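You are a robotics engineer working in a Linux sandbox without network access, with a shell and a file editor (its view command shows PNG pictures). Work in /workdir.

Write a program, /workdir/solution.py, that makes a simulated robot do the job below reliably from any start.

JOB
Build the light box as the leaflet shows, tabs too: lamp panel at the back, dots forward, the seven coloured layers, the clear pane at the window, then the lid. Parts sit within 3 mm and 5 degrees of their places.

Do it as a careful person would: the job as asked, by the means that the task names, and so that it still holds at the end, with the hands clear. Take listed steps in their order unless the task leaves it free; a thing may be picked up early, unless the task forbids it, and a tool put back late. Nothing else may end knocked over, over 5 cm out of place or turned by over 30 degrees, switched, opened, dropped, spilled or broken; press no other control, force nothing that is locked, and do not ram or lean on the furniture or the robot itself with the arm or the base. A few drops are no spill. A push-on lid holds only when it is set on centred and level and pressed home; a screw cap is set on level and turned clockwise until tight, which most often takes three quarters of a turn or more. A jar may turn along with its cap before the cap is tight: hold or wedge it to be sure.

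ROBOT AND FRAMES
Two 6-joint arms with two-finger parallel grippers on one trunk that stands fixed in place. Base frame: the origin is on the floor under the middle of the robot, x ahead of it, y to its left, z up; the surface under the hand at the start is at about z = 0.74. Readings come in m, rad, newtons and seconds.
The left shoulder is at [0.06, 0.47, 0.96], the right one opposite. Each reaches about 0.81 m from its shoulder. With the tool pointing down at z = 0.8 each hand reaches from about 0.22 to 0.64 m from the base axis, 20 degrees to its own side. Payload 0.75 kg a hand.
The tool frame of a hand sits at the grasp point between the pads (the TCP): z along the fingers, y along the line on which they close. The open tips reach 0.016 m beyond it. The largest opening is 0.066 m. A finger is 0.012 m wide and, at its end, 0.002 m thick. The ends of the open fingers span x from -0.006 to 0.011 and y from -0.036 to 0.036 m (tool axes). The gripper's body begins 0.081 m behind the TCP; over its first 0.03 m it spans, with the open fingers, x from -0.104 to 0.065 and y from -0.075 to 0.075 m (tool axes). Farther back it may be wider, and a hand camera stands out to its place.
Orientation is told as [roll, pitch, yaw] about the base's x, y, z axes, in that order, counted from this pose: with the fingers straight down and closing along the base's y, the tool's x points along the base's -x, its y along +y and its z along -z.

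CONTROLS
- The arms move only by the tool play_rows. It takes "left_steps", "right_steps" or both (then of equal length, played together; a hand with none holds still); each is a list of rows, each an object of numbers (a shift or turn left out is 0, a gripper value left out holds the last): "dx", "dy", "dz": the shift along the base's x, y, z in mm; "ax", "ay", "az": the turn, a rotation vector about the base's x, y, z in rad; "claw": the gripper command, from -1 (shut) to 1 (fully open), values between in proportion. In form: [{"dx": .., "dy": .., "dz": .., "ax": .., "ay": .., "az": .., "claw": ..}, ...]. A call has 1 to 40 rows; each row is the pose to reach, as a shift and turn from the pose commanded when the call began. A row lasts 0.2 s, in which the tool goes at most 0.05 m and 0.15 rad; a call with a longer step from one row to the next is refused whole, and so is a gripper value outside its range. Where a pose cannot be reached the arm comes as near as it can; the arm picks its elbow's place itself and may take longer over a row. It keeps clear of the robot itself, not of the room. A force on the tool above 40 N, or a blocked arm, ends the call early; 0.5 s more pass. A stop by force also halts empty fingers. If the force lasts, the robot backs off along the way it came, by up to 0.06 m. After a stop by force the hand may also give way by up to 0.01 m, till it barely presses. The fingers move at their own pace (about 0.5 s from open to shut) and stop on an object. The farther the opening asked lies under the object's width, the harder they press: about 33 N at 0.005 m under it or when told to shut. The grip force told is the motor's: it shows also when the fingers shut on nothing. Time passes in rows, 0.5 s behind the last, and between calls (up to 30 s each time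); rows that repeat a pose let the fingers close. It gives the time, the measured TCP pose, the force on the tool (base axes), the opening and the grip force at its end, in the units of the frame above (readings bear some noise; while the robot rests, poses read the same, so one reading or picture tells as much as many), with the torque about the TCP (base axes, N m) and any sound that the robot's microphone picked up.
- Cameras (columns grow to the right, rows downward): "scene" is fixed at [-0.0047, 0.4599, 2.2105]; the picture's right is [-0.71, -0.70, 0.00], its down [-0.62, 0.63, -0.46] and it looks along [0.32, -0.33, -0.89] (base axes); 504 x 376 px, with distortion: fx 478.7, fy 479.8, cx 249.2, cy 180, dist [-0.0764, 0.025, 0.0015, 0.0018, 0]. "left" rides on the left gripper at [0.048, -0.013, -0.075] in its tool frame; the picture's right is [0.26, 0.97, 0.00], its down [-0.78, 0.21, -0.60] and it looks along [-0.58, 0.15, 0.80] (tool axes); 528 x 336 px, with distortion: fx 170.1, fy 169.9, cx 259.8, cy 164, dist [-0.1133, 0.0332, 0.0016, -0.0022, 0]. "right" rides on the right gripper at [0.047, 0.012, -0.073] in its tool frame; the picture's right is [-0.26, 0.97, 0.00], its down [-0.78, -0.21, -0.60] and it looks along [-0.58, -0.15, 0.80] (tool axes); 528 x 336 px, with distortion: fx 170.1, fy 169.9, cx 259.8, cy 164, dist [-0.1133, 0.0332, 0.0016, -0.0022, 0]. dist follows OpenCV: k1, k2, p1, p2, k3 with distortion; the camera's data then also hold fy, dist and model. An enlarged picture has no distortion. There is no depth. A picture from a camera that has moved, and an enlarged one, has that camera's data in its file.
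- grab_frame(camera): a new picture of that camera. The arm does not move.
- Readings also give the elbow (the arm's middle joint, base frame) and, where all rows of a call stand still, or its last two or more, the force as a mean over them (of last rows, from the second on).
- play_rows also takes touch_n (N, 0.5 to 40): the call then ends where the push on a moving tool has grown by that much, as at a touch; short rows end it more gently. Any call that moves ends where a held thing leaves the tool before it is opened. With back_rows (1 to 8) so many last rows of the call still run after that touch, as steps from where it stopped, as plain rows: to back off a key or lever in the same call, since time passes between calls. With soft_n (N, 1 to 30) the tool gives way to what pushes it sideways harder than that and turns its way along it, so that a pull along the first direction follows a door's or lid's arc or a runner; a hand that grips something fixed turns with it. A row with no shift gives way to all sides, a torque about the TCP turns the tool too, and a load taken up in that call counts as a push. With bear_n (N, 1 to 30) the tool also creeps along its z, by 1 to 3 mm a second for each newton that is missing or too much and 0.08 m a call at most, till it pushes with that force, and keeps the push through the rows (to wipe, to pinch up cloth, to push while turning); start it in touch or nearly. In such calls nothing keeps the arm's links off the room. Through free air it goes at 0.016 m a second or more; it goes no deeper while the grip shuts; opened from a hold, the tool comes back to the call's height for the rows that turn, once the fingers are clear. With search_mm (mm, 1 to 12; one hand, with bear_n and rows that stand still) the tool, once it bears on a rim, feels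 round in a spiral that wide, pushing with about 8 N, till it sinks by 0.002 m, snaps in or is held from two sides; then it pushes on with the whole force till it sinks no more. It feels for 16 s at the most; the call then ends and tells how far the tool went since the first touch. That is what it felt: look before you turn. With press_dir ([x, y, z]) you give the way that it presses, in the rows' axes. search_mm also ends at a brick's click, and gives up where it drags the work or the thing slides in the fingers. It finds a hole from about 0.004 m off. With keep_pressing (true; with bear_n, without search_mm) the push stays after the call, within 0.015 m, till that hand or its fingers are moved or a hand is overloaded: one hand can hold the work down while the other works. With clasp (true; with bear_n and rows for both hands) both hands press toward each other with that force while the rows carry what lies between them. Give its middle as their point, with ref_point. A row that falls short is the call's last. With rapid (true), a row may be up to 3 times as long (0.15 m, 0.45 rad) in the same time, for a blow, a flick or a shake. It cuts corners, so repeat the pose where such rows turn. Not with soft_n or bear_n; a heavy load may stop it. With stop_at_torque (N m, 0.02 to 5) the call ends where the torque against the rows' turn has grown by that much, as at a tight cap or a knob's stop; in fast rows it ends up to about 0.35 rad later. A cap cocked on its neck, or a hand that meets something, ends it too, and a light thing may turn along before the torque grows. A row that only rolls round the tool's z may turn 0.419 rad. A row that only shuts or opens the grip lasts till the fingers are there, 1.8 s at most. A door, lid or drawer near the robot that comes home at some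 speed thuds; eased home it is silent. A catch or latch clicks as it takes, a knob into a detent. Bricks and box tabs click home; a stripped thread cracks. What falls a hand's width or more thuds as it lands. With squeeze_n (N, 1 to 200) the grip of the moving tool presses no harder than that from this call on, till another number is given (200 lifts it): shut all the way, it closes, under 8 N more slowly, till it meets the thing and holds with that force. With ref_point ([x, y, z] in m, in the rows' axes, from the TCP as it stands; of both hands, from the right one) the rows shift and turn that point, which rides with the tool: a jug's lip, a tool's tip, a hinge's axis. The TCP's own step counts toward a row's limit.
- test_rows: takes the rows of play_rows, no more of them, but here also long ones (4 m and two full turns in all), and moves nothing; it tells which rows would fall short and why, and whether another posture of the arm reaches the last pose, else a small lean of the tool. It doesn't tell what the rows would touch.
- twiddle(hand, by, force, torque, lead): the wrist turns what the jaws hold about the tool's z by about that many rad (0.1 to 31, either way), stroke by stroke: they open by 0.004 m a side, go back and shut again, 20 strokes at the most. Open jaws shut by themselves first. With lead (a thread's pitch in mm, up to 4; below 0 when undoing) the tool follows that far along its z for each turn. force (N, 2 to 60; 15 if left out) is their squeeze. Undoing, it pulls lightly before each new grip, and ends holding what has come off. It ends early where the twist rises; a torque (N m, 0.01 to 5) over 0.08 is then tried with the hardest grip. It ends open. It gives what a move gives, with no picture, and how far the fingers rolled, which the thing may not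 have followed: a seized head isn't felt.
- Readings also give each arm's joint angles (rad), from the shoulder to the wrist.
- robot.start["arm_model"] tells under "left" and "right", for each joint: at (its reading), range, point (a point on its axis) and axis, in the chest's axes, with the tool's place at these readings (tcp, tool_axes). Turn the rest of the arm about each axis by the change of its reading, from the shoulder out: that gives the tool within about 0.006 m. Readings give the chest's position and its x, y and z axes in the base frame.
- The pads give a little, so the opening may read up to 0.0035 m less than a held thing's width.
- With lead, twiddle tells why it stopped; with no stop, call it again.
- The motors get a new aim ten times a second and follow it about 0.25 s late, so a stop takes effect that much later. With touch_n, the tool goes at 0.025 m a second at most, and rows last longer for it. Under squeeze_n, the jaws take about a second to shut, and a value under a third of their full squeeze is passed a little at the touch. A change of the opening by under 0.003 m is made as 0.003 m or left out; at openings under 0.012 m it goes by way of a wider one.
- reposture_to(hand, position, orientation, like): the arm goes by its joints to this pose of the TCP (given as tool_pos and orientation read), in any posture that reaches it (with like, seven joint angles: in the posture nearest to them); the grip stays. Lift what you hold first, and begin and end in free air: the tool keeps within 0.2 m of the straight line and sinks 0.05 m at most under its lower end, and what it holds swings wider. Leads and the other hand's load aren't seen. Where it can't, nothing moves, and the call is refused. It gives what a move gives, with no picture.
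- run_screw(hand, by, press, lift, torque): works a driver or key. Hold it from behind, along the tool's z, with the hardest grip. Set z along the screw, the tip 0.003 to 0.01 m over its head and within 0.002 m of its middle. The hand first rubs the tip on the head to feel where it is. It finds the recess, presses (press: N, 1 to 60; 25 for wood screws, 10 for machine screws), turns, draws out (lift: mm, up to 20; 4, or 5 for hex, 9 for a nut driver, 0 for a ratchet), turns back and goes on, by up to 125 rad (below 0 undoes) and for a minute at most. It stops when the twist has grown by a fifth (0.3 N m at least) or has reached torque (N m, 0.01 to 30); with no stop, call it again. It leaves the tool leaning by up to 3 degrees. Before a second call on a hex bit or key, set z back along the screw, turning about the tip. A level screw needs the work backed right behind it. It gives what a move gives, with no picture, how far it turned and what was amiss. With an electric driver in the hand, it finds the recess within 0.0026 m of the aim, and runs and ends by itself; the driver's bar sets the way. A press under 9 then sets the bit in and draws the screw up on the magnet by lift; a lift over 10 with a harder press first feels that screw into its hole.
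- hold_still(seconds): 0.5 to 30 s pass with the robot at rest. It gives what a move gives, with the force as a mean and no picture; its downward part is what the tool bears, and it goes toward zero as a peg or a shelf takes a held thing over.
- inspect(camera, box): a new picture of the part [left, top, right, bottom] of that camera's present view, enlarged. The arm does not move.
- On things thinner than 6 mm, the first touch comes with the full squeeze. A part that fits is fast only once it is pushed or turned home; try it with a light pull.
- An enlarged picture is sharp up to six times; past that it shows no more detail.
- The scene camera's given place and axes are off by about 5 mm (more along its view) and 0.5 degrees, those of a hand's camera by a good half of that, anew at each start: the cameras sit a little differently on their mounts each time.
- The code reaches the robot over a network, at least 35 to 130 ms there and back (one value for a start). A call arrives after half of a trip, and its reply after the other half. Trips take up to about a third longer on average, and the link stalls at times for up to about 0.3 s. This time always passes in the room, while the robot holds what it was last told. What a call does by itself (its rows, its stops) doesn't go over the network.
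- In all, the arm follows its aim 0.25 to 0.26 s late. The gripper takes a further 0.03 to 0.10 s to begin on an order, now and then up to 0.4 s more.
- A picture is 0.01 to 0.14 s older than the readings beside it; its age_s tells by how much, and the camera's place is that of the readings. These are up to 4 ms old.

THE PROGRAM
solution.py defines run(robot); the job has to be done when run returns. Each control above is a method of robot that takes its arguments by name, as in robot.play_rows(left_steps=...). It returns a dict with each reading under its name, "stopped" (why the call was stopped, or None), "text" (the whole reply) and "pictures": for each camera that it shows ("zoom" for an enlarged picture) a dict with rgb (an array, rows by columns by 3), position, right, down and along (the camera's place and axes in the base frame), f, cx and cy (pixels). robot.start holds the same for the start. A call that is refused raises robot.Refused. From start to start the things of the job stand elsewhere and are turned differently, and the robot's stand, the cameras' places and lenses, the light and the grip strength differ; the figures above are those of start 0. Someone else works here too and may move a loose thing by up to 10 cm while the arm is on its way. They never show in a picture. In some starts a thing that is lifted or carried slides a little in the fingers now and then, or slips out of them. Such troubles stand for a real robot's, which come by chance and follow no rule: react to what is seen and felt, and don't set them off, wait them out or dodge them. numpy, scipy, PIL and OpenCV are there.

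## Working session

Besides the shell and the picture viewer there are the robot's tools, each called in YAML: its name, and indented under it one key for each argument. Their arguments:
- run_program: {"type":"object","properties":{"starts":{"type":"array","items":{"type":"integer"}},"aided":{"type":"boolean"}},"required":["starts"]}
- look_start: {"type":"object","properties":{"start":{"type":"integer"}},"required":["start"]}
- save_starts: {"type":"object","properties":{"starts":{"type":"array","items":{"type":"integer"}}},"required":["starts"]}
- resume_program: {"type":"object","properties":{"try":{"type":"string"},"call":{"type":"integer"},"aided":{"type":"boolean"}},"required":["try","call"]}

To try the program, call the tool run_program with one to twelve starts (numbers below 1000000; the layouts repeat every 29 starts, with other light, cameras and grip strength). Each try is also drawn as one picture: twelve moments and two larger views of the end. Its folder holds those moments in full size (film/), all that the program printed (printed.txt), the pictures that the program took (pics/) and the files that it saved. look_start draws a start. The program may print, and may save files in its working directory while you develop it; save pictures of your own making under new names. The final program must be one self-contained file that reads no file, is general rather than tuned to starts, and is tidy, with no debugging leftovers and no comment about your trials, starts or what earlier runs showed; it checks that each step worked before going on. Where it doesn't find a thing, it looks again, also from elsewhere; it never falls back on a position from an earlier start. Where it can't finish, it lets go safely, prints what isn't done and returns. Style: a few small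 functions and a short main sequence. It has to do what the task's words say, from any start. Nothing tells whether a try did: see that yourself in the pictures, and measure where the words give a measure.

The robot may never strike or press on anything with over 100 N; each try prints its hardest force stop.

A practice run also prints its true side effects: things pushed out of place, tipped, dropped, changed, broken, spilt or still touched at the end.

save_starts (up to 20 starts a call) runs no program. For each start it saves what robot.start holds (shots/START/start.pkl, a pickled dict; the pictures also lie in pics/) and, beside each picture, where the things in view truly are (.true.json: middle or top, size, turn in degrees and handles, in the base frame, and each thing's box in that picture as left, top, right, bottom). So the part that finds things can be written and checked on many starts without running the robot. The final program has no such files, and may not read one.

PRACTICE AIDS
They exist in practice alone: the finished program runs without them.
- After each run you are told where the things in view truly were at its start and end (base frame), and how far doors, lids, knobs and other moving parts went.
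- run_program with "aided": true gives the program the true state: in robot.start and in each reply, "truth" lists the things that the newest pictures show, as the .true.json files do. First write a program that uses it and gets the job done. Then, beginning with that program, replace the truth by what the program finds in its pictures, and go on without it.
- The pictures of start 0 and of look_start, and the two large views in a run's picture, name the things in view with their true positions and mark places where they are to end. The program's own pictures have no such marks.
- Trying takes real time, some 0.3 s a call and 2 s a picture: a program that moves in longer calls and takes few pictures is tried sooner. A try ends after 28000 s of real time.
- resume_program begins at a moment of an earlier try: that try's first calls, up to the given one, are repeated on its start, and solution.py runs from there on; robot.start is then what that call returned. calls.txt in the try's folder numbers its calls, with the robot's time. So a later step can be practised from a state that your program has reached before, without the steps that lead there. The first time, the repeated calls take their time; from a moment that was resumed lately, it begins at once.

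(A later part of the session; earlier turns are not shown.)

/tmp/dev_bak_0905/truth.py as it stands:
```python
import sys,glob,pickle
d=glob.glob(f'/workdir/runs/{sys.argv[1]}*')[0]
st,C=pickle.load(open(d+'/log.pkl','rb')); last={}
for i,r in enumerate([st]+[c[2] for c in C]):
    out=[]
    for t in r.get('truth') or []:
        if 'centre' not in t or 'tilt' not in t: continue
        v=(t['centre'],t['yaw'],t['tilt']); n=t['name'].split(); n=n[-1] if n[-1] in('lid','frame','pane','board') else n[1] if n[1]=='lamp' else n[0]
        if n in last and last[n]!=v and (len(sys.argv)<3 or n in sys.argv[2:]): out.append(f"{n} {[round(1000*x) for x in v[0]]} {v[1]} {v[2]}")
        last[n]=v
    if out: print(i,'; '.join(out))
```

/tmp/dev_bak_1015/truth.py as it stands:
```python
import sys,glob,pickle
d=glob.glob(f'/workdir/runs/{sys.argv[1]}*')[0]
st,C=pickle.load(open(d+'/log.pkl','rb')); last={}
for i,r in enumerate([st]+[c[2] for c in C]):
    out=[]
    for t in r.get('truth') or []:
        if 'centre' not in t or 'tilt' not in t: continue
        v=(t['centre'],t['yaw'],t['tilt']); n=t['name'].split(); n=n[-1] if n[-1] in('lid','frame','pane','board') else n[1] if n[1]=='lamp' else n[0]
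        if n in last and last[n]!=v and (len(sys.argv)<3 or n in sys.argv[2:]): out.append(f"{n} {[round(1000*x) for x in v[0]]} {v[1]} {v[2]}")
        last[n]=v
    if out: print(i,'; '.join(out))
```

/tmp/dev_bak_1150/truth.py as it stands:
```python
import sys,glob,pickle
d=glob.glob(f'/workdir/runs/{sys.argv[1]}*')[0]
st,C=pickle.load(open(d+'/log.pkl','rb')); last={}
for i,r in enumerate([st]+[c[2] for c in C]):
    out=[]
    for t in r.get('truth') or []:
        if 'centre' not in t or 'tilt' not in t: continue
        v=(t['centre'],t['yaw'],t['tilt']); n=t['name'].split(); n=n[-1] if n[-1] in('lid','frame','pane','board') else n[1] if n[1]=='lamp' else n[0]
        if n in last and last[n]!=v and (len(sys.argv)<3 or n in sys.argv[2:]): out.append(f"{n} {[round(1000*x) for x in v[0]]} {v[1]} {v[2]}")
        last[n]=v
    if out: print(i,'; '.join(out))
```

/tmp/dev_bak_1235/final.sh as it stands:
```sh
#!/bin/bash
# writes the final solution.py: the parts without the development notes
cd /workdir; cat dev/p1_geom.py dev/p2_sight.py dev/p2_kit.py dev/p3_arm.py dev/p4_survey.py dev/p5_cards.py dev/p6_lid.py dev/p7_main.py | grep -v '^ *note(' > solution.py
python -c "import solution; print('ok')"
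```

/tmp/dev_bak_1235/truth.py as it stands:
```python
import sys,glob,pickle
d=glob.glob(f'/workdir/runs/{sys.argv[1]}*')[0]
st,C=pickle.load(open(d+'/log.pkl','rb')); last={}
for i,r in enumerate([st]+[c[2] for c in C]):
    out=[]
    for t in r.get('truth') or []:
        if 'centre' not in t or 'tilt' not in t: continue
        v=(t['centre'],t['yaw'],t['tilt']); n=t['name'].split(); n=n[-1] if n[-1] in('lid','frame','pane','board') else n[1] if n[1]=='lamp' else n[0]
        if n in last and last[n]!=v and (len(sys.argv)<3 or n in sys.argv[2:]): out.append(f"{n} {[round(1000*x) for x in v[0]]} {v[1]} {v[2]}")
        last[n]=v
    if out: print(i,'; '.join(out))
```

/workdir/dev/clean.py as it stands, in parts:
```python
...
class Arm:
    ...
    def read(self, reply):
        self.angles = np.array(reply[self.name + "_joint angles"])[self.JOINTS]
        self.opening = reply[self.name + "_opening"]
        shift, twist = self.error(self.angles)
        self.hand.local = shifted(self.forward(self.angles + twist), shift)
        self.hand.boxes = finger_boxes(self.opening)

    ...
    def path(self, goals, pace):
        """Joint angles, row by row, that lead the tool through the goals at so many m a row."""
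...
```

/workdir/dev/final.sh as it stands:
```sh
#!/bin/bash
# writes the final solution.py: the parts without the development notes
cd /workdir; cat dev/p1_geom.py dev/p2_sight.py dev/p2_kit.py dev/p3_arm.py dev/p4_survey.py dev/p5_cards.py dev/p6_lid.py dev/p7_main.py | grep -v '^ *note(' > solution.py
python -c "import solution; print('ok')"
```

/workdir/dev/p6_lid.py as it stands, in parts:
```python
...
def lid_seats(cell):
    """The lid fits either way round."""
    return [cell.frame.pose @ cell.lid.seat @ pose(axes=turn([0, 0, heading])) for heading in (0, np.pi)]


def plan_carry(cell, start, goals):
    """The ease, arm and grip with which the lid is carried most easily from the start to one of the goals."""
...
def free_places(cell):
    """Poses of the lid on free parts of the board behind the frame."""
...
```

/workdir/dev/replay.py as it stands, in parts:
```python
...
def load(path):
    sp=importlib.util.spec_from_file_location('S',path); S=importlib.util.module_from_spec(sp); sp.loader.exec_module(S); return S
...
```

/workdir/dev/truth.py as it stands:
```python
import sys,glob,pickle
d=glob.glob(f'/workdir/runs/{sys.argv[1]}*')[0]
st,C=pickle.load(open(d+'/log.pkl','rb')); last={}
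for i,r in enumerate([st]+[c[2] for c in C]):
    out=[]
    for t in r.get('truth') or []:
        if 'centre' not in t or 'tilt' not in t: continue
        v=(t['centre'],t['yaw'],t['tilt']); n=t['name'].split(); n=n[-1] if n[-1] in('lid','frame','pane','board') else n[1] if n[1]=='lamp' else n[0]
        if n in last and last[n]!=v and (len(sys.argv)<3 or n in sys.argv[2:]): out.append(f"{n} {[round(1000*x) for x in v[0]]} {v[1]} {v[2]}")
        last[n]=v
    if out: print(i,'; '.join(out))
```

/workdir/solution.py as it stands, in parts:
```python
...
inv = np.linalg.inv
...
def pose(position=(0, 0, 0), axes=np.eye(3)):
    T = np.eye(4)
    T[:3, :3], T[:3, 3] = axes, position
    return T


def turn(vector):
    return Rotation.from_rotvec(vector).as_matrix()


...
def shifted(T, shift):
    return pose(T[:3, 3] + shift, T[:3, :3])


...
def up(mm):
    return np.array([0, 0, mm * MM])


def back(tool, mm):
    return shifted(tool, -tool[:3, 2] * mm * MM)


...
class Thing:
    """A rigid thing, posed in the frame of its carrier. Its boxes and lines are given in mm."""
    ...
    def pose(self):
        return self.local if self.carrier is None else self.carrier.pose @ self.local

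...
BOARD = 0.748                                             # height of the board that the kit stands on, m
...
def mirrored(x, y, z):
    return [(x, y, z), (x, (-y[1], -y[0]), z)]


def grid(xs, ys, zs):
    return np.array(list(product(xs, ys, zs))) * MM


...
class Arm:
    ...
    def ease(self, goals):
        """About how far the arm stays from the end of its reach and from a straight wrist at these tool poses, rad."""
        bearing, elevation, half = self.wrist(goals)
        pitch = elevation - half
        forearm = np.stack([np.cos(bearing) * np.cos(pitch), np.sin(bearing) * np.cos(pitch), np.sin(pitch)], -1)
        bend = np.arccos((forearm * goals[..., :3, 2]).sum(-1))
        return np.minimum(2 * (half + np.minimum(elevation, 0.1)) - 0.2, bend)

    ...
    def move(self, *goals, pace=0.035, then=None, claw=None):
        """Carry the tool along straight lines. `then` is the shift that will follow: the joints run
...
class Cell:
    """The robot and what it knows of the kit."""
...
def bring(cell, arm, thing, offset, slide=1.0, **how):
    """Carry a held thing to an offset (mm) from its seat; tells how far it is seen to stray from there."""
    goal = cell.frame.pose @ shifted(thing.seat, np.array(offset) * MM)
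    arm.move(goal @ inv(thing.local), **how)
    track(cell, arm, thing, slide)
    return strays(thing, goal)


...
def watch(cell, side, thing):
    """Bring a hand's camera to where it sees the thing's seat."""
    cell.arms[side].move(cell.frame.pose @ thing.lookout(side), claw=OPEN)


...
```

```bash
cd /workdir; sed -n 135,205p runs/031_start149/notes.txt | cut -c1-170; python dev/truth.py 031_start149 lid frame lamp | tail -60; python - <<'E'
import pickle,numpy as np
st,C=pickle.load(open('/workdir/runs/031_start149/log.pkl','rb'))
for i in range(385,470):
    n,k,r=C[i-1]
    if n=='play_rows':
        h='left' if 'left_steps' in k else 'right'
        print(i,h,len(k[h+'_steps']),k[h+'_steps'][-1].get('claw'),round(r['t']),np.round(r[h+'_tool_pos'],3),np.round(r[h+'_orientation'],2),r[h+'_opening'],r[h+'_ft_force'])
E
```

```text
[348] held clear [  0.3  -8.5 133.4   9.1 -18.8  -2.9] [ 0.9 -0.4 -1.4 -8.7  1.5 20.5] [0.66, 0.83] [0.84, 0.88]
[352] held clear [ 1.7 -5.2 91.5 -2.3  3.4 -5.6] [  1.5  -0.3  -1.2 -10.9   3.2  22.1] [0.58, 0.92] [0.82, 0.86]
[355] held clear [-0.5 -2.5 90.7 -5.5 -4.1 -0.9] [ 1.1 -0.2 -1.4 -7.7  6.7 14.2] [0.7, 0.73] [0.82, 0.82]
[358] held clear [ 1.2 -0.4 92.   2.   0.3  1.8] [  1.4  -0.2  -1.5 -10.    4.9   9.8] [0.77, 0.94] [0.81, 0.85]
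[361] held clear [-2.1  0.5 81.3 14.3 34.7 16.8] [  1.7  -1.   -1.4 -45.7  -3.2  24.6] [0.54, 0.94] [0.83, 0.82]
[361] CAUGHT [ 1.  -0.6  0. ]
[364] held clear [ 0.5 -1.9 94.9  4.   1.6  3.1] [  1.9  -1.6  -1.4 -50.1  -7.8  25. ] [0.45, 0.74] [0.8, 0.86]
[367] held clear [  2.5   3.   83.2  28.9 -13.1 -30.7] [  1.7  -0.4  -1.3 -15.6 -23.1  27.3] [0.71, 0.84] [0.8, 0.87]
[367] CAUGHT [-0.7 -1.   0. ]
[370] held clear [  1.7  -4.5  92.3   8.  -10.6  -4.2] [  2.   -0.3  -1.5  -4.7 -29.2  21. ] [0.72, 0.86] [0.81, 0.87]
[373] held clear [-2.2 -3.2 89.7 -6.4 10.5  0.2] [  1.4  -0.1  -1.6  -5.7 -25.   23.5] [0.56, 0.77] [0.81, 0.88]
[376] held clear [ -0.2  -0.8  75.7   4.9 -12.7   7.1] [  1.9  -0.1  -1.5   0.2 -29.6  12.1] [0.79, 0.84] [0.84, 0.86]
[382] seated True [-0.   0.1 -0.2 -2.8 -0.7  0.2] 0.97 [0.  0.1 0.4]
[392] find lid 0.71/0.96 0.69/0.96 0.64/0.97
[392]   at [  669.    -82.    747.7     0.     -0.  -1480.2]
[394] ease 0.36
[400] knob [-1.6 -3.2 -1.3 -2.8  5.1 -4.3]
[402] eases 0.34
[404] TROUBLE the right arm cannot reach [0.5 0.  1. ]
[411] find frame 1.18/0.85 0.82/0.38 0.81/0.36
[411]   at [493.3  34.7 747.8   2.    1.7  -3.4]
[412] frame scene [492.7  33.3 748.    0.   -0.   -2.4] 0.93
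[415] eases 0.35
[419]   poor left hand 1 [ -32.3  -24.6   12.8  -39.9   50.1 -139. ] 0.37
[419]   poor left hand 1 [ -46.4  -25.2    6.9   37.9   -4.7 -288.1] 0.41
[419]   poor left hand 2.5 [ -30.5  -30.7   11.1   29.   -42.4 -288.5] 0.26
[419]   poor left hand 2.5 [ -22.   -27.4    4.2   53.2  -41.4 -272.4] 0.42
[419]   poor left hand 6 [ -86.   113.7   56.8  -49.    35.3 -196.1] 0.36
[419]   poor left hand 6 [-101.1  120.7   60.2  -46.8   57.9 -237.5] 0.38
[419] TROUBLE the left camera does not show the frame where it should be
[426] find frame 0.92/0.82 0.85/0.33 0.81/0.34
[426]   at [567.2 100.5 750.3  36.6 -40.5 416. ]
[427] frame left [552.9  82.6 748.    0.   -0.  433.1] 0.88
[430] eases -0.04
[441] find lid 0.65/0.97 0.51/0.98 0.49/0.98
[441]   at [  688.7  -229.8   747.8     0.     -0.  -1159.8]
[443] ease 0.31
[449] knob [-0.8 -1.1 -1.8  1.4 -2.7  3.5]
[451] eases 0.0
[452] TROUBLE the right arm cannot reach [ 0.7 -0.2  0.8]
[457] STOPPED stopped in row 3 (right hand): the force on the tool passed its limit at 40 N (the readings are from after the stop); the commanded pose is now the measured
[457] TROUBLE the right arm was stopped: stopped in row 3 (right hand): the force on the tool passed its limit at 40 N (the readings are from after the stop); the command
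[462] STOPPED stopped in row 3 (right hand): the force on the tool passed its limit at 40 N (the readings are from after the stop); the commanded pose is now the measured
[462] TROUBLE the right arm was stopped: stopped in row 3 (right hand): the force on the tool passed its limit at 40 N (the readings are from after the stop); the command
[470] find frame 0.94/0.78 0.82/0.35 0.83/0.34
[470]   at [565.5 100.  748.5  36.8 -39.8 414.6]
[471] frame left [553.2  82.7 748.    0.   -0.  434.6] 0.82
[474] eases 0.0
[485] find lid 0.65/0.95 0.62/0.68 0.38/0.90
[485]   at [ 696.1 -220.9  747.9    0.    -0.  -878.1]
[487] ease 0.43
[493] knob [-1.1 -0.7 -2.   0.1  5.  -0.2]
[495] eases 0.43
[496] TROUBLE the left arm cannot reach [0.4 0.2 1. ]
[503] find frame 1.14/0.86 0.83/0.42 0.82/0.37
[503]   at [554.4  95.6 746.9  -0.2   1.4 451.4]
[504] frame scene [554.   96.2 748.   -0.    0.  452.4] 0.93
[508] eases 0.2
[519] find lid 0.64/0.92 0.64/0.92 0.63/0.92
[519]   at [ 702.2 -201.6  747.6   -0.    -0.   251.5]
[521] ease 0.31
[527] knob [ 1.3  0.5 -1.1 -1.5  0.2 -5.4]
[529] eases 0.0
[540] find lid 0.65/0.94 0.64/0.94 0.65/0.66
[540]   at [ 704.2 -203.1  747.7   -0.    -0.   261.8]
[542] ease 0.31
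[548] knob [ 0.7  0.4  0.7  0.5  6.2 -3.8]
[550] eases 0.0
[555] TROUBLE the lid cannot be taken in a grip that reaches the frame
[564] find frame 1.12/0.87 0.82/0.38 0.82/0.37
[564]   at [554.6  96.2 747.9   0.2   0.5 450.8]
494 lid [707, -208, 776] -139.0 0
495 lid [697, -205, 813] -139.0 0
496 lid [674, -196, 956] -138.0 1
497 lid [674, -196, 957] -138.0 1
499 lid [675, -196, 958] -138.0 0
501 lid [674, -194, 983] -137.0 0
502 lid [240, -462, 975] -149.0 30
504 lid [239, -462, 975] -149.0 30
507 lid [227, -473, 985] -151.0 29
508 lid [231, -476, 976] -150.0 31
509 lid [708, -222, 825] -76.0 1
510 lid [705, -206, 776] -76.0 0
512 lid [705, -206, 776] -75.0 0
528 lid [705, -205, 776] -75.0 0
529 lid [699, -212, 815] -76.0 1
530 lid [708, -211, 838] -75.0 0
531 lid [707, -206, 776] -75.0 0
550 lid [697, -210, 814] -75.0 1
551 lid [708, -210, 838] -75.0 0
552 lid [707, -207, 776] -75.0 0
584 lid [709, -209, 777] -75.0 1
585 lid [702, -215, 815] -75.0 1
586 lid [708, -210, 835] -76.0 0
587 lid [710, -213, 777] -76.0 0
588 lid [710, -213, 776] -76.0 0
606 lid [703, -219, 815] -76.0 1
607 lid [706, -204, 840] -74.0 0
608 lid [708, -210, 776] -75.0 0
626 lid [708, -210, 776] -76.0 0
627 lid [702, -215, 814] -76.0 1
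628 lid [705, -207, 835] -76.0 1
629 lid [707, -212, 777] -76.0 0
630 lid [707, -211, 776] -76.0 0
662 lid [707, -213, 776] -76.0 0
663 lid [695, -210, 813] -76.0 1
664 lid [704, -207, 835] -75.0 0
665 lid [704, -203, 776] -75.0 0
684 lid [694, -201, 815] -75.0 0
685 lid [704, -205, 834] -75.0 0
686 lid [705, -200, 779] -76.0 1
687 lid [706, -200, 776] -76.0 0
688 lid [705, -200, 776] -76.0 0
702 lid [706, -200, 776] -76.0 0
704 lid [706, -203, 776] -76.0 0
705 lid [695, -202, 812] -75.0 1
706 lid [705, -209, 833] -76.0 0
707 lid [703, -205, 776] -76.0 0
740 lid [695, -204, 813] -76.0 1
741 lid [708, -210, 836] -75.0 1
742 lid [705, -205, 776] -75.0 0
760 lid [705, -204, 776] -75.0 0
761 lid [698, -211, 813] -76.0 1
762 lid [707, -207, 838] -75.0 1
763 lid [707, -208, 776] -74.0 0
781 lid [707, -209, 776] -74.0 0
782 lid [696, -209, 815] -74.0 1
783 lid [708, -209, 840] -75.0 1
784 lid [706, -206, 776] -75.0 0
785 lid [706, -205, 776] -75.0 0
786 lid [706, -206, 776] -75.0 0
385 right 4 None 482 [ 0.454 -0.076  1.01 ] [ 0.   -0.85  1.59] 0.01 [2.0, 1.2, -6.3]
386 right 23 None 487 [ 0.245 -0.485  1.002] [ 0.03 -0.32 -0.49] 0.01 [6.8, 0.7, 2.1]
387 left 10 1.0 490 [0.368 0.21  1.094] [ 0.08 -0.58 -0.23] 0.066 [-5.6, 6.2, -4.1]
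390 right 11 1.0 493 [ 0.366 -0.181  1.088] [-0.03 -0.56  0.19] 0.0659 [-3.6, -6.4, -3.9]
393 left 10 None 497 [0.24  0.474 1.009] [ 0.03 -0.34  0.45] 0.066 [4.8, -2.0, 4.4]
394 right 11 None 500 [ 0.241 -0.486  0.999] [ 0.02 -0.3  -0.51] 0.0659 [5.4, 2.0, 3.7]
395 right 20 0.3 505 [ 0.643 -0.107  0.846] [-0.02 -0.82  0.37] 0.0429 [-10.9, -8.1, 5.1]
397 right 4 None 506 [ 0.654 -0.096  0.819] [-0.   -0.85  0.35] 0.0429 [-11.5, -9.0, 4.3]
399 right 5 None 508 [ 0.674 -0.094  0.802] [-0.01 -0.85  0.35] 0.0429 [-15.4, -11.3, 4.2]
401 right 3 -1.0 510 [ 0.674 -0.094  0.802] [-0.01 -0.85  0.35] 0.0207 [-15.4, -11.4, 5.1]
402 right 5 None 511 [ 0.664 -0.095  0.838] [-0.01 -0.83  0.36] 0.0207 [18.3, 13.8, -9.8]
403 right 6 None 513 [ 0.641 -0.098  0.981] [-0.   -0.83  0.36] 0.0207 [2.2, 2.1, -7.7]
404 left 25 1.0 519 [0.415 0.198 0.941] [ 0.08 -0.81 -1.18] 0.066 [-7.1, 4.0, 1.5]
405 left 6 None 520 [0.42  0.203 1.007] [ 0.09 -0.79 -1.18] 0.066 [3.8, -1.6, -6.1]
406 left 21 None 525 [0.239 0.478 1.006] [ 0.06 -0.34  0.45] 0.066 [5.8, -1.0, 2.6]
407 left 2 1.0 526 [0.241 0.478 0.997] [ 0.01 -0.28  0.49] 0.066 [-0.2, -0.2, 4.3]
409 right 3 None 528 [ 0.64  -0.097  1.004] [ 0.   -0.83  0.37] 0.0207 [8.7, 6.2, -5.2]
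410 right 17 None 532 [ 0.247 -0.488  1.013] [ 0.02 -0.32 -0.51] 0.0207 [6.5, 2.1, 1.5]
413 left 2 None 534 [0.241 0.478 1.01 ] [-0.   -0.29  0.5 ] 0.066 [1.5, 0.5, -5.6]
414 left 2 None 535 [0.239 0.481 1.001] [-0.   -0.31  0.5 ] 0.066 [4.5, -1.4, 5.2]
415 right 2 None 536 [ 0.24  -0.481  1.   ] [ 0.   -0.31 -0.5 ] 0.0207 [5.3, -0.4, 3.3]
416 right 2 None 537 [ 0.233 -0.476  0.988] [ 0.   -0.31 -0.5 ] 0.0207 [5.5, 0.7, 3.4]
417 left 24 1.0 542 [0.422 0.211 0.946] [ 0.01 -0.84 -1.06] 0.066 [-7.1, 5.4, 2.1]
418 right 24 None 548 [0.519 0.003 0.928] [ 0.12 -0.83  1.66] 0.0207 [-5.2, -13.2, 5.0]
420 left 6 None 550 [0.421 0.212 1.013] [ 0.02 -0.84 -1.08] 0.066 [0.7, -0.6, -5.9]
421 left 21 None 555 [0.24  0.482 1.007] [ 0.01 -0.32  0.51] 0.066 [5.6, -1.0, 2.9]
422 left 2 1.0 556 [0.24  0.479 0.995] [ 0.01 -0.28  0.5 ] 0.066 [0.2, -1.5, 3.3]
424 right 23 None 562 [ 0.232 -0.469  0.992] [ 0.01 -0.33 -0.38] 0.0204 [5.8, -0.3, 1.6]
425 left 11 1.0 565 [0.362 0.182 1.092] [ 0.01 -0.36 -0.17] 0.066 [-7.2, 7.6, -6.5]
428 left 11 None 568 [0.234 0.485 1.006] [ 0.04 -0.34  0.47] 0.066 [4.5, -1.7, 4.5]
429 right 3 None 569 [ 0.233 -0.468  1.01 ] [ 0.01 -0.33 -0.37] 0.0204 [1.2, 0.3, -5.8]
430 right 3 None 571 [ 0.243 -0.481  0.998] [-0.01 -0.29 -0.5 ] 0.0204 [-4.0, -0.2, -3.9]
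431 right 29 None 577 [ 0.694 -0.208  0.844] [ 0.04 -0.84  1.03] 0.0203 [-20.6, -5.3, 2.3]
432 right 7 None 579 [ 0.705 -0.212  0.805] [-0.   -0.88  1.04] 0.0187 [-9.1, -1.4, 5.1]
433 right 3 0.3 582 [ 0.705 -0.212  0.806] [-0.01 -0.88  1.05] 0.0425 [6.6, 0.9, -0.1]
434 right 5 None 583 [ 0.69  -0.232  0.828] [ 0.01 -0.87  1.04] 0.0425 [20.6, 4.9, -7.4]
435 right 4 None 585 [ 0.678 -0.252  0.897] [ 0.01 -0.87  1.03] 0.0425 [18.8, 3.0, -5.0]
436 left 10 1.0 587 [0.378 0.223 1.089] [ 0.08 -0.44 -0.21] 0.066 [-6.1, 7.3, -5.3]
439 right 16 1.0 591 [ 0.36  -0.124  1.108] [ 0.03 -0.48  0.15] 0.0655 [3.7, 4.7, -1.0]
442 left 10 None 595 [0.238 0.49  1.003] [ 0.04 -0.34  0.47] 0.066 [3.9, -1.7, 4.5]
443 right 12 None 598 [ 0.249 -0.477  1.006] [ 0.01 -0.3  -0.48] 0.0655 [3.6, 2.4, 2.8]
444 right 18 0.3 602 [ 0.669 -0.235  0.855] [-0.   -0.55  0.18] 0.0425 [-1.2, -0.1, 3.9]
446 right 4 None 604 [ 0.684 -0.219  0.825] [ 0.   -0.59  0.18] 0.0425 [-15.4, -7.2, 4.1]
448 right 5 None 606 [ 0.698 -0.222  0.802] [ 0.01 -0.58  0.17] 0.0425 [-13.2, -4.6, 3.8]
450 right 3 -1.0 607 [ 0.698 -0.222  0.802] [ 0.02 -0.58  0.17] 0.0208 [-16.2, -7.5, 2.7]
451 right 6 None 609 [ 0.689 -0.22   0.841] [ 0.02 -0.56  0.17] 0.0209 [22.0, 9.7, -6.9]
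452 right 6 None 611 [ 0.713 -0.201  0.865] [ 0.03 -0.6   0.55] 0.0209 [-21.4, -7.2, 0.0]
453 left 2 None 612 [0.238 0.49  1.01 ] [ 0.04 -0.34  0.47] 0.066 [0.3, 0.1, -5.7]
454 left 2 None 613 [0.239 0.486 0.998] [ 0.07 -0.31  0.46] 0.066 [-0.2, 0.6, 5.3]
455 left 2 1.0 614 [0.239 0.48  1.002] [-0.01 -0.31  0.5 ] 0.066 [0.2, -1.2, -4.6]
457 right 17 None 615 [ 0.69  -0.214  0.842] [ 0.05 -0.53  0.49] 0.0211 [-15.8, -6.0, 1.6]
458 left 2 None 616 [0.236 0.48  1.006] [-0.  -0.3  0.5] 0.066 [1.3, -0.5, -6.1]
459 left 2 None 617 [0.239 0.48  0.994] [ 0.02 -0.27  0.5 ] 0.066 [-0.3, -1.5, 4.7]
460 left 2 1.0 618 [0.239 0.481 1.002] [-0.   -0.31  0.5 ] 0.066 [0.0, 0.4, -3.2]
462 right 17 None 620 [ 0.664 -0.229  0.822] [ 0.06 -0.48  0.43] 0.0211 [-13.2, -3.4, -0.5]
463 left 2 None 621 [0.235 0.48  1.006] [ 0.  -0.3  0.5] 0.066 [0.4, 0.6, -6.0]
464 left 2 None 622 [0.238 0.481 0.994] [ 0.01 -0.27  0.5 ] 0.066 [-0.1, -0.9, 4.8]
465 left 2 1.0 623 [0.239 0.481 1.002] [-0.01 -0.31  0.51] 0.066 [-0.5, -0.4, -4.7]
467 right 14 None 626 [ 0.67  -0.221  1.   ] [ 0.05 -0.49  0.44] 0.0209 [7.4, 2.2, 0.2]
468 right 15 None 630 [ 0.239 -0.47   0.991] [ 0.01 -0.31 -0.47] 0.0209 [6.3, 1.4, 1.6]
469 left 10 1.0 633 [0.357 0.208 1.092] [ 0.01 -0.36 -0.16] 0.066 [-6.7, 6.4, -6.0]
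```

```bash
cd /workdir; python dev/truth.py 031_start149 lid frame lamp | awk '$1>385 && $1<495'; grep -n "def pick_lid" -A22 dev/p6_lid.py
```

```text
401 lid [673, -87, 776] -175.0 0
402 lid [662, -88, 812] -174.0 0
403 lid [640, -93, 956] -174.0 1
404 lid [641, -93, 960] -174.0 0
405 lid [641, -92, 961] -174.0 0
406 lid [641, -92, 963] -174.0 0
408 lid [641, -92, 964] -174.0 0
409 lid [639, -92, 979] -174.0 1
410 lid [237, -484, 989] 134.0 30
415 lid [231, -476, 976] 134.0 30
416 lid [224, -471, 964] 134.0 30
417 lid [223, -471, 964] 134.0 30
418 lamp [595, 112, 809] -64.0 0; lid [519, -5, 913] -111.0 32; frame [555, 92, 794] -64.0 0
420 lid [516, -4, 910] -113.0 32
421 lid [515, -4, 909] -113.0 32; frame [556, 92, 794] -64.0 0
424 lid [212, -462, 978] 113.0 57
425 lid [211, -462, 977] 113.0 58
429 lid [212, -462, 995] 113.0 57
430 lid [223, -472, 984] 103.0 60
431 lid [687, -217, 817] -153.0 26
432 lid [699, -217, 776] -155.0 0
433 lid [700, -216, 776] -155.0 0
434 lid [699, -216, 776] -155.0 0
450 lid [700, -218, 776] -155.0 0
451 lid [690, -215, 816] -155.0 0
452 lid [714, -197, 839] -134.0 1
453 lid [714, -196, 839] -134.0 1
457 lid [692, -209, 815] -138.0 5
458 lid [692, -208, 813] -138.0 5
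462 lid [665, -225, 796] -142.0 3
463 lid [666, -224, 794] -142.0 3
467 lid [672, -217, 976] -142.0 4
468 lid [238, -470, 965] 165.0 7
469 lid [238, -470, 964] 165.0 7
473 lid [228, -480, 983] 164.0 5
474 lid [241, -480, 971] 164.0 8
475 lid [711, -225, 825] -138.0 9
476 lid [707, -207, 776] -139.0 0
494 lid [707, -208, 776] -139.0 0
38:def pick_lid(cell, lid):
39-    """Take the lid by its knob, with a grip that will do for the frame or else for a place nearer by."""
40-    find_lid(cell)
41-    for arm in cell.arms.values():
42-        park(arm)
43-    ease, arm, grip = plan_carry(cell, lid.pose, lid_seats(cell))
44-    note("ease", ease)
45-    if ease < 0.4:
46-        ease, arm, grip = plan_carry(cell, lid.pose, [lid.pose])
47-    above = shifted(back(lid.pose @ grip, 40), up(50))
48-    arm.move(shifted(back(above, 20), up(70)), above, claw=HALF)
49-    for short, pace in ((25, 0.015), (0, 0.008)):
50-        sight(cell, arm, [lid], arm.camera.look(WIDE_BOX), 0.65)
51-        arm.move(back(lid.pose @ grip, short), pace=pace)
52-    sight(cell, arm, [lid], arm.camera.look(WIDE_BOX))
53-    note("knob", gap(lid.pose @ grip, arm.hand.pose))
54-    take(arm, lid, 20)
55-    arm.move(shifted(back(arm.hand.pose, 10), up(40)), pace=0.012)
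56-
57-
58-def shift_lid(cell, arm, lid):
59-    """Put the lid down where it can be taken with a better grip."""
60-    places, seats = free_places(cell), lid_seats(cell)
```

```bash
cd /workdir; cat dev/replay.py; python - <<'E'
import pickle,numpy as np,sys
sys.path.insert(0,'/workdir/dev')
import clean as S
st,C=pickle.load(open('/workdir/runs/031_start149/log.pkl','rb'))
np.set_printoptions(precision=2,suppress=True,linewidth=200)
for i in (403,416,418):
    n,k,r=C[i-1]; print(i,r['right_joint angles'])
n,k,r=C[417]
for row in k['right_steps']: print(np.array([row[a] for a in ('dx','dy','dz','ax','ay','az')]))
print(r['text'][:600])
print(st['arm_model']['right']['range'])
E
```

```text
"""replay.py RUN [calls to draw...]: runs /workdir/solution.py on the logged replies"""
import sys,pickle,glob,cv2,os,importlib.util,numpy as np
sys.path.insert(0,'/workdir/dev')
from dbg import ov; from sheet import sheet
class End(BaseException): pass
def load(path):
    sp=importlib.util.spec_from_file_location('S',path); S=importlib.util.module_from_spec(sp); sp.loader.exec_module(S); return S
class Replay:
    replay=True
    class Refused(Exception): pass
    def __init__(s,d,last=1e9):
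        s.d=d; s.start,s.calls=pickle.load(open(d+'/log.pkl','rb')); s.i=0; s.last=last
        s.files=sorted((f for f in glob.glob(d+'/pics/*.png') if '/000_' not in f),key=lambda f:int(os.path.basename(f).split('_')[0]))
    def __getattr__(s,name):
        def call(**k):
            if s.i>=min(len(s.calls),s.last): raise End
            n,kk,r=s.calls[s.i]; s.i+=1
            if n!=name: print('diverged at',s.i,n,name); raise End
            r=dict(r); r['pictures']={c:dict(p,rgb=cv2.imread(s.files.pop(0))[:,:,::-1]) for c,p in r['pictures'].items()}
            return r
        return call
if __name__=='__main__':
    d=glob.glob(f'/workdir/runs/{sys.argv[1]}*')[0]; want=[int(a) for a in sys.argv[2:]]
    S=load(d+'/solution.py' if os.environ.get('OLD') else '/workdir/solution.py'); ims={}; R=Replay(d,max(want) if want else 1e9)
    if want and not os.environ.get('V'): S.note=lambda *a:None; S.VERBOSE=False
    def hook(views,things,mover,blinds):
        for j,v in enumerate(views):
            if not hasattr(v,'n'): v.n=len(S.CALLS)-(len(views)-1-j)
            if v.n in want:
                v.all=getattr(v,'all',[])+[t for t in things if t not in getattr(v,'all',[])]
                ims[v.n]=ov(v,v.all,blinds)
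    S.HOOK=hook
    try: S.run(R)
    except End: pass
    if ims: sheet(list(ims.values()),2 if len(ims)<5 else 3,size=(800,508) if len(ims)<5 else (640,406),labels=list(ims))
403 [0.625, 0.749, 0.0, 0.895, -0.298, 0.712, 0.407]
416 [0.187, -0.812, 0.0, 2.485, -0.206, 1.23, 0.73]
418 [0.585, 1.145, 0.0, 0.316, 0.792, 1.405, -1.155]
[15.94 25.31 -0.69  0.02  0.03  0.1 ]
[26.99 47.77 -2.87  0.04  0.04  0.2 ]
[38.02 70.15 -5.1   0.07  0.05  0.3 ]
[49.03 92.48 -7.37  0.09  0.06  0.39]
[ 60.04 114.76  -9.68   0.11   0.06   0.49]
[ 71.04 137.   -12.01   0.13   0.06   0.59]
[ 82.04 159.2  -14.37   0.15   0.06   0.69]
[ 93.04 181.37 -16.74   0.17   0.06   0.79]
[104.02 203.51 -19.13   0.19   0.05   0.9 ]
[115.01 225.63 -21.54   0.21   0.04   1.  ]
[125.98 247.73 -23.96   0.24   0.02   1.1 ]
[136.95 269.81 -26.4    0.26   0.     1.2 ]
[146.3  291.32 -29.26   0.28  -0.01   1.3 ]
[157.19 313.41 -31.7    0.3   -0.04   1.41]
[168.11 335.49 -34.13   0.32  -0.07   1.51]
[179.02 357.57 -36.57   0.34  -0.11   1.61]
[189.93 379.63 -39.01   0.36  -0.15   1.7 ]
[200.82 401.68 -41.45   0.38  -0.19   1.8 ]
[211.7  423.71 -43.9    0.4   -0.24   1.9 ]
[222.57 445.73 -46.35   0.41  -0.3    1.99]
[233.41 467.72 -48.81   0.43  -0.36   2.08]
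[244.22 489.68 -51.27   0.45  -0.42   2.17]
[254.88 511.5  -53.76   0.47  -0.49   2.25]
[254.88 511.5  -53.76   0.47  -0.49   2.25]
t: 547.6
left_tool_pos: [0.4229, 0.2102, 0.9472]
left_orientation: [0.014, -0.841, -1.068]
left_ft_force: [-5.4, 2.6, 1.9]
left_wrist_torque: [-0.04, 0.13, -0.21]
left_opening: 0.066
left_grip_force: 0.1
left_joint angles: [0.424, 0.049, 0.0, 2.15, 1.169, 0.494, -1.583]
left_elbow: [0.128, 0.4391, 1.257]
right_tool_pos: [0.5191, 0.0027, 0.9282]
right_orientation: [0.122, -0.829, 1.662]
right_ft_force: [-5.2, -13.2, 5.0]
right_wrist_torque: [-0.46, -0.27, -0.67]
right_opening: 0.0207
right_grip_force: 22.1
right_joint angles: [0.585, 1.145, 0.0, 0.316, 0.792, 1.405, -1.155]
right_elbow: [0.308,
[[-3.05433, 3.05433], [-1.81514, 1.22173], [0.0, 0.0], [0.03491, 3.10669], [-3.05433, 3.05433], [-1.8326, 2.19911], [-3.05433, 3.05433]]
```

```bash
cd /workdir; python - <<'E'
import glob,pickle,re,numpy as np
for d in sorted(glob.glob('runs/02[0-9]_*')+glob.glob('runs/03*')):
    try: N=open(d+'/notes.txt').read(); st,C=pickle.load(open(d+'/log.pkl','rb'))
    except Exception: continue
    e=re.findall(r'\[(\d+)\] (eases?) (-?[\d.]+)',N)
    if not e: continue
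    i0=int(e[0][0]); q=[(r[h+'_joint angles'][3],r[h+'_joint angles'][5],i) for i,(n,k,r) in enumerate(C,1) if i>i0 and n=='play_rows' for h in('left','right') if h+'_steps' in k and r[h+'_opening']<0.05]
    lid=[t for t in st.get('truth',[]) if 'lid' in t['name'] and 'wood' in t['name']]
    s=int(d.split('start')[1])
    print(d[5:],'L',s%29,(np.round(lid[0]['centre'][:2],3),lid[0]['yaw']) if lid else '',' '.join(f'{b}={c}' for a,b,c in e[:6]),'| min elbow',min(q)[0] if q else None,'min wrist',min(x[1] for x in q) if q else None, 'TROUBLE' if 'TROUBLE' in N else '')
E
```

```text
022_start31 L 2 (array([ 0.662, -0.195]), -99.0) ease=0.65 | min elbow 0.951 min wrist 0.641 
022_start58 L 0 (array([ 0.66, -0.15]), 75.0) ease=0.6 | min elbow 0.749 min wrist 0.675 
022_start61 L 3 (array([ 0.668, -0.072]), -18.0) ease=0.67 | min elbow 0.876 min wrist 0.661 TROUBLE
022_start62 L 4 (array([ 0.672, -0.085]), -175.0) ease=0.42 | min elbow 0.48 min wrist 0.468 
022_start63 L 5 (array([ 0.665, -0.102]), 34.0) ease=0.46 | min elbow 0.939 min wrist 0.398 
022_start64 L 6 (array([ 0.649, -0.174]), 28.0) ease=0.68 | min elbow 0.75 min wrist 0.569 
022_start65 L 7 (array([ 0.657, -0.121]), -178.0) ease=0.53 | min elbow 0.501 min wrist 0.606 
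022_start88 L 1 (array([ 0.635, -0.175]), -90.0) ease=0.7 | min elbow 0.899 min wrist 0.665 
022_start92 L 5 (array([ 0.665, -0.102]), 34.0) ease=0.47 ease=0.57 | min elbow 0.984 min wrist 0.321 TROUBLE
025_start32 L 3 (array([ 0.668, -0.072]), -18.0) ease=0.09 eases=-0.02 ease=0.67 eases=0.7 | min elbow 0.759 min wrist 0.307 
025_start33 L 4 (array([ 0.672, -0.085]), -175.0) ease=0.31 eases=-0.02 ease=0.61 eases=0.75 | min elbow 0.845 min wrist 0.346 
025_start59 L 1 (array([ 0.635, -0.175]), -90.0) ease=0.7 eases=0.75 | min elbow 0.923 min wrist 0.686 
026_start30 L 1 (array([ 0.635, -0.175]), -90.0) ease=0.67 eases=0.75 | min elbow 0.892 min wrist 0.675 
026_start60 L 2 (array([ 0.662, -0.195]), -99.0) ease=0.69 eases=0.83 | min elbow 0.712 min wrist 0.785 TROUBLE
027_start100 L 13 (array([ 0.658, -0.136]), 101.0) ease=0.57 eases=0.65 | min elbow 0.703 min wrist 0.63 
027_start47 L 18 (array([ 0.656, -0.165]), 13.0) ease=0.63 eases=0.93 | min elbow 0.836 min wrist 0.63 
027_start76 L 18 (array([ 0.656, -0.165]), 13.0) ease=0.64 eases=0.91 | min elbow 0.764 min wrist 0.682 TROUBLE
027_start87 L 0 (array([ 0.66, -0.15]), 75.0) ease=0.61 eases=0.7 | min elbow 0.749 min wrist 0.686 TROUBLE
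027_start89 L 2 (array([ 0.662, -0.195]), -99.0) ease=0.67 eases=0.77 | min elbow 0.782 min wrist 0.724 
027_start90 L 3 (array([ 0.668, -0.072]), -18.0) ease=0.0 eases=-0.03 ease=0.58 eases=0.69 | min elbow 0.888 min wrist 0.216 
027_start91 L 4 (array([ 0.672, -0.085]), -175.0) ease=0.4 eases=0.0 ease=0.35 eases=0.61 | min elbow 0.49 min wrist 0.367 
027_start93 L 6 (array([ 0.649, -0.174]), 28.0) ease=0.67 eases=0.79 | min elbow 0.738 min wrist 0.745 
027_start94 L 7 (array([ 0.657, -0.121]), -178.0) ease=0.55 eases=0.63 | min elbow 0.492 min wrist 0.59 
027_start95 L 8 (array([ 0.659, -0.172]), -102.0) ease=0.63 eases=0.76 | min elbow 0.707 min wrist 0.719 
027_start97 L 10 (array([ 0.663, -0.155]), -144.0) ease=0.6 eases=0.64 | min elbow 0.665 min wrist 0.607 
027_start99 L 12 (array([ 0.633, -0.085]), 88.0) ease=0.56 eases=0.57 | min elbow 0.822 min wrist 0.571 
028_start118 L 2 (array([ 0.662, -0.195]), -99.0) ease=0.65 eases=0.74 | min elbow 0.878 min wrist 0.661 
028_start119 L 3 (array([ 0.668, -0.072]), -18.0) ease=0.14 eases=-0.02 ease=0.69 eases=0.76 | min elbow 0.801 min wrist 0.326 
028_start120 L 4 (array([ 0.672, -0.085]), -175.0) ease=0.31 eases=-0.02 ease=0.64 eases=0.71 | min elbow 0.843 min wrist 0.304 
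028_start121 L 5 (array([ 0.665, -0.102]), 34.0) ease=0.46 eases=0.65 | min elbow 0.925 min wrist 0.389 
028_start125 L 9 (array([ 0.623, -0.169]), -80.0) ease=0.74 eases=0.74 | min elbow 0.834 min wrist 0.634 
028_start127 L 11 (array([ 0.66, -0.16]), 137.0) ease=0.59 eases=0.73 | min elbow 0.819 min wrist 0.592 
028_start130 L 14 (array([ 0.635, -0.175]), -90.0) ease=0.7 eases=0.73 | min elbow 0.777 min wrist 0.784 
028_start131 L 15 (array([ 0.635, -0.175]), -90.0) ease=0.69 eases=0.75 | min elbow 0.878 min wrist 0.658 
028_start132 L 16 (array([ 0.667, -0.171]), -63.0) ease=0.63 eases=0.74 | min elbow 0.799 min wrist 0.513 
028_start133 L 17 (array([ 0.667, -0.105]), 66.0) ease=0.48 eases=0.56 | min elbow 0.831 min wrist 0.501 
028_start134 L 18 (array([ 0.656, -0.165]), 13.0) ease=0.62 eases=0.96 | min elbow 0.819 min wrist 0.625 
028_start135 L 19 (array([ 0.701, -0.173]), -92.0) ease=0.47 eases=0.7 | min elbow 0.792 min wrist 0.459 
029_start125 L 9 (array([ 0.623, -0.169]), -80.0) ease=0.74 eases=0.73 ease=0.78 eases=0.77 | min elbow 0.731 min wrist 0.75 TROUBLE
029_start132 L 16 (array([ 0.667, -0.171]), -63.0) ease=0.62 eases=0.74 ease=0.76 eases=0.77 | min elbow 0.583 min wrist 0.63 TROUBLE
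030_start125 L 9 (array([ 0.623, -0.169]), -80.0) ease=0.74 eases=0.74 ease=0.77 eases=0.77 ease=0.26 | min elbow 0.532 min wrist 0.222 TROUBLE
030_start132 L 16 (array([ 0.667, -0.171]), -63.0) ease=0.62 eases=0.74 ease=0.76 eases=0.76 ease=0.91 eases=0.91 | min elbow 0.695 min wrist 0.632 TROUBLE
031_start116 L 0 (array([ 0.66, -0.15]), 75.0) ease=0.57 eases=0.61 | min elbow 0.883 min wrist 0.607 
031_start149 L 4 (array([ 0.672, -0.085]), -175.0) ease=0.36 eases=0.34 eases=0.35 eases=-0.04 ease=0.31 eases=0.0 | min elbow 0.288 min wrist 0.374 TROUBLE
031_start150 L 5 (array([ 0.665, -0.102]), 34.0) ease=0.46 eases=0.66 | min elbow 0.929 min wrist 0.387 
```

```bash
cd /workdir; cat dev/p6_lid.py; cat dev/mock.py | head -60; python - <<'E'
import pickle
st,C=pickle.load(open('/workdir/runs/031_start150/log.pkl','rb'))
for t in st['truth']:
    if any(k in t['name'] for k in('board','leaflet','rack','lid','frame')): print({k:v for k,v in t.items()})
E
```

```text
# ---------------------------------------------------------------- lid

KNOB_GRIPS = np.array([pose(axes=turn([0, 0, heading])) @ pointing([-3 * MM, 0, 58 * MM], 0, lean)
                       for heading in np.radians(range(0, 360, 5)) for lean in (0.6, 0.69, 0.78, 0.87)])


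def lid_ease(arm, poses, grips):
    """How easily the arm holds the lid at, and a little over, each of the poses with each of the grips."""
    tools = np.array(poses)[:, None] @ np.array(grips)
    return arm.ease(np.array([tools, pose(up(50)) @ tools @ pose(up(-30))])).min(0)


def lid_seats(cell):
    """The lid fits either way round."""
    return [cell.frame.pose @ cell.lid.seat @ pose(axes=turn([0, 0, heading])) for heading in (0, np.pi)]


def plan_carry(cell, start, goals):
    """The ease, arm and grip with which the lid is carried most easily from the start to one of the goals."""
    plans = []
    for arm in cell.arms.values():
        ease = np.minimum(lid_ease(arm, [start], KNOB_GRIPS)[0], lid_ease(arm, goals, KNOB_GRIPS).max(0))
        plans.append((ease.max(), arm, KNOB_GRIPS[ease.argmax()]))
    return max(plans, key=lambda plan: plan[0])


def free_places(cell):
    """Poses of the lid on free parts of the board behind the frame."""
    taken = np.concatenate([place(thing.pose, thing.points) for thing in [cell.frame, *cell.racks.values()]])
    middle = [cell.frame.pose[0, 3], np.mean([rails.pose[1, 3] for rails in cell.racks.values()]), BOARD]
    spots = [at for at in grid([150, 170], range(-240, 241, 30), [0]) + middle
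             if np.linalg.norm(taken[:, :2] - at[:2], axis=1).min() > 0.11]
    return [pose(at, turn([0, 0, heading])) for at in spots for heading in np.radians(range(0, 360, 15))]


def pick_lid(cell, lid):
    """Take the lid by its knob, with a grip that will do for the frame or else for a place nearer by."""
    find_lid(cell)
    for arm in cell.arms.values():
        park(arm)
    ease, arm, grip = plan_carry(cell, lid.pose, lid_seats(cell))
    note("ease", ease)
    if ease < 0.4:
        ease, arm, grip = plan_carry(cell, lid.pose, [lid.pose])
    above = shifted(back(lid.pose @ grip, 40), up(50))
    arm.move(shifted(back(above, 20), up(70)), above, claw=HALF)
    for short, pace in ((25, 0.015), (0, 0.008)):
        sight(cell, arm, [lid], arm.camera.look(WIDE_BOX), 0.65)
        arm.move(back(lid.pose @ grip, short), pace=pace)
    sight(cell, arm, [lid], arm.camera.look(WIDE_BOX))
    note("knob", gap(lid.pose @ grip, arm.hand.pose))
    take(arm, lid, 20)
    arm.move(shifted(back(arm.hand.pose, 10), up(40)), pace=0.012)


def shift_lid(cell, arm, lid):
    """Put the lid down where it can be taken with a better grip."""
    places, seats = free_places(cell), lid_seats(cell)
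    eases = lid_ease(arm, places, [inv(lid.local)])[:, 0]
    _, stop = max(zip(eases, places), key=lambda way: min(way[0], plan_carry(cell, way[1], seats)[0]))
    for height, pace in ((60, 0.02), (-4, 0.008)):
        arm.move(shifted(stop, up(height)) @ inv(lid.local), pace=pace)
    let_go(arm, lid, HALF)


def put_lid_on(cell, arm, lid):
    """Carry the lid over the frame and lower it on, watched by the other hand's camera."""
    clear = shifted(back(arm.hand.pose, 30), [0, 0, BOARD + 0.16 - lid.pose[2, 3]])
    arm.move(clear)
    watch(cell, -arm.side, lid)
    bring(cell, arm, lid, [0, 0, 65], 5)
    bring(cell, arm, lid, [0, 0, 35], 1.5, pace=0.01)
    ease_in(cell, arm, lid, [0, 0, 13], [1.3, 1.3, 3.5], [0, 0, -3])
    let_go(arm, lid, HALF, cell.frame)


def fit_lid(cell, lid):
    """Close the box, by way of a stop on the board where one grip cannot do it."""
    for arm in cell.arms.values():
        withdraw(arm)
    for _ in range(3):
        if lid.carrier is None:
            pick_lid(cell, lid)
        if lid.carrier is not cell.frame:
            arm = cell.arms[lid.side]
            eases = lid_ease(arm, lid_seats(cell), [inv(lid.local)])
            lid.seat = inv(cell.frame.pose) @ lid_seats(cell)[eases.argmax()]
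            note("eases", eases.max())
            (put_lid_on if eases.max() > 0.3 else shift_lid)(cell, arm, lid)
        if lid.carrier is cell.frame:
            return check_seat(cell, lid)
    raise Trouble("the lid cannot be taken in a grip that reaches the frame")
import pickle,json,numpy as np,sys
sys.path.insert(0,'/workdir')
import solution as S
st=pickle.load(open('/workdir/shots/0/start.pkl','rb'))
class R: start=st
arms={s:S.Arm(R,n) for n,s in S.SIDE.items()}
{'name': 'wooden light box lid', 'centre': [0.665, -0.102, 0.776], 'size': [0.155, 0.124, 0.057], 'yaw': 34.0, 'tilt': 0, 'foot_top_z': [0.748, 0.805]}
{'name': 'white light box frame', 'centre': [0.495, 0.03, 0.794], 'size': [0.145, 0.114, 0.093], 'yaw': -90.0, 'tilt': 0, 'foot_top_z': [0.748, 0.841]}
{'name': 'slate project board', 'centre': [0.565, 0.03, 0.755], 'size': [0.72, 0.33, 0.03], 'yaw': -90.0, 'tilt': 0, 'foot_top_z': [0.74, 0.77]}
```

```bash
cd /workdir; python - <<'E'
def sub(f,a,b):
    s=open(f).read(); assert s.count(a)==1,(f,a,s.count(a)); open(f,'w').write(s.replace(a,b))
f='dev/p6_lid.py'
sub(f,'''def lid_ease(arm, poses, grips):
    """How easily the arm holds the lid at, and a little over, each of the poses with each of the grips."""
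    tools = np.array(poses)[:, None] @ np.array(grips)
    return arm.ease(np.array([tools, pose(up(50)) @ tools @ pose(up(-30))])).min(0)
''','''def aloft(tools):
    """Tool poses drawn back, and raised so far that the lid clears the frame and the tabs."""
    tools = tools @ pose(up(-30))
    tools[..., 2, 3] = np.maximum(tools[..., 2, 3], BOARD + 0.225)
    return tools


def lid_ease(arm, poses, grips):
    """How easily the arm holds the lid at, and over, each of the poses with each of the grips."""
    tools = np.array(poses)[:, None] @ np.array(grips)
    return arm.ease(np.array([tools, pose(up(60)) @ tools, aloft(tools)])).min(0)
''')
sub(f,'''    middle = [cell.frame.pose[0, 3], np.mean([rails.pose[1, 3] for rails in cell.racks.values()]), BOARD]
    spots = [at for at in grid([150, 170], range(-240, 241, 30), [0]) + middle
''','''    front = np.mean([rails.pose[:3, 3] for rails in cell.racks.values()], 0)
    spots = [at for at in grid([185, 205, 225], range(-240, 241, 20), [0]) + front
''')
sub(f,'''    for height, pace in ((60, 0.02), (-4, 0.008)):
''','''    arm.move(aloft(arm.hand.pose), aloft(stop @ inv(lid.local)))
    for height, pace in ((40, 0.02), (-4, 0.008)):
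''')
sub(f,'''    clear = shifted(back(arm.hand.pose, 30), [0, 0, BOARD + 0.16 - lid.pose[2, 3]])
    arm.move(clear)
    watch(cell, -arm.side, lid)
    bring(cell, arm, lid, [0, 0, 65], 5)
''','''    watch(cell, -arm.side, lid)
    arm.move(aloft(arm.hand.pose), aloft(cell.frame.pose @ lid.seat @ inv(lid.local)))
    bring(cell, arm, lid, [0, 0, 60], 5, pace=0.015)
''')
E
dev/final.sh; cat > /tmp/sweep.py <<'E'
import pickle,numpy as np,sys,glob
sys.path.insert(0,'/workdir')
import solution as S
from solution import *
st=pickle.load(open('/workdir/shots/0/start.pkl','rb'))
class R: start=st
cell=Cell(R)
def setup(fy):
    cell.frame.local=pose([0.495,fy,BOARD])
    cell.racks={1:Thing("rack",mirrored((-14,174),(37,53),(0,22.2)),local=pose([0.452,fy+0.205,BOARD])),-1:Thing("rack",mirrored((-14,119),(37,53),(0,22.2)),local=pose([0.432,fy-0.205,BOARD]))}
def plan(x,y,yaw,T=0.45):
    L=pose([x,y,BOARD],turn([0,0,np.radians(yaw+90)])); seats=lid_seats(cell)
    e,arm,g=plan_carry(cell,L,seats); es=lid_ease(arm,[L],[g])[0,0]; ee=lid_ease(arm,seats,[g]).max()
    if e>=T: return f'direct {arm.name} {es:.2f} {ee:.2f}',e
    e1,arm,g=plan_carry(cell,L,[L]); ee=lid_ease(arm,seats,[g]).max()
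    places=free_places(cell); eases=lid_ease(arm,places,[g])[:,0]
    sc=[(min(a,plan_carry(cell,p,seats)[0]),a,i) for i,(a,p) in enumerate(zip(eases,places))]; b,a,i=max(sc)
    return f'(joint {e:.2f}) two {arm.name} start {e1:.2f} seat-with-it {ee:.2f} stop {places[i][:2,3].round(3)} {a:.2f} then {b:.2f}',min(e1,b)
if __name__=='__main__':
  seen=set()
  for d in sorted(glob.glob('/workdir/runs/02[78]*')):
    s,_=pickle.load(open(d+'/log.pkl','rb')); k=int(d.split('start')[1])%29
    T={t['name'].split()[-1]:t for t in s['truth'] if 'light box' in t['name']}
    if k in seen or 'lid' not in T: continue
    seen.add(k); fy=T['frame']['centre'][1] if 'frame' in T else 0.03; setup(fy)
    print(k,fy,T['lid']['centre'][:2],T['lid']['yaw'],plan(*T['lid']['centre'][:2],T['lid']['yaw'])[0])
E
time python /tmp/sweep.py
```

```text
ok
13 0.03 [0.658, -0.136] 101.0 direct right 0.57 0.63
18 -0.07 [0.656, -0.165] 13.0 direct right 0.63 0.92
0 0.03 [0.66, -0.15] 75.0 direct right 0.59 0.70
2 -0.07 [0.662, -0.195] -99.0 direct right 0.65 0.77
3 0.03 [0.668, -0.072] -18.0 (joint 0.00) two right start 0.37 seat-with-it -0.02 stop [ 0.667 -0.21 ] 0.62 then 0.62
4 0.03 [0.672, -0.085] -175.0 (joint 0.34) two right start 0.39 seat-with-it 0.23 stop [ 0.667 -0.21 ] 0.62 then 0.62
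6 0.03 [0.649, -0.174] 28.0 direct right 0.67 0.65
7 0.03 [0.657, -0.121] -178.0 direct right 0.50 0.72
8 0.03 [0.659, -0.172] -102.0 direct right 0.63 0.70
10 0.03 [0.663, -0.155] -144.0 direct right 0.58 0.61
12 0.03 [0.633, -0.085] 88.0 direct right 0.54 0.57
5 0.03 [0.665, -0.102] 34.0 direct right 0.46 0.66
9 0.03 [0.623, -0.169] -80.0 direct right 0.72 0.71
11 0.03 [0.66, -0.16] 137.0 direct right 0.58 0.65
14 0.03 [0.635, -0.175] -90.0 direct right 0.69 0.70
15 0.03 [0.635, -0.175] -90.0 direct right 0.69 0.70
16 0.03 [0.667, -0.171] -63.0 direct right 0.59 0.68
17 0.03 [0.667, -0.105] 66.0 direct right 0.45 0.58
19 0.03 [0.701, -0.173] -92.0 direct right 0.46 0.74
real	0m2.049s
user	0m2.115s
sys	0m0.080s
```

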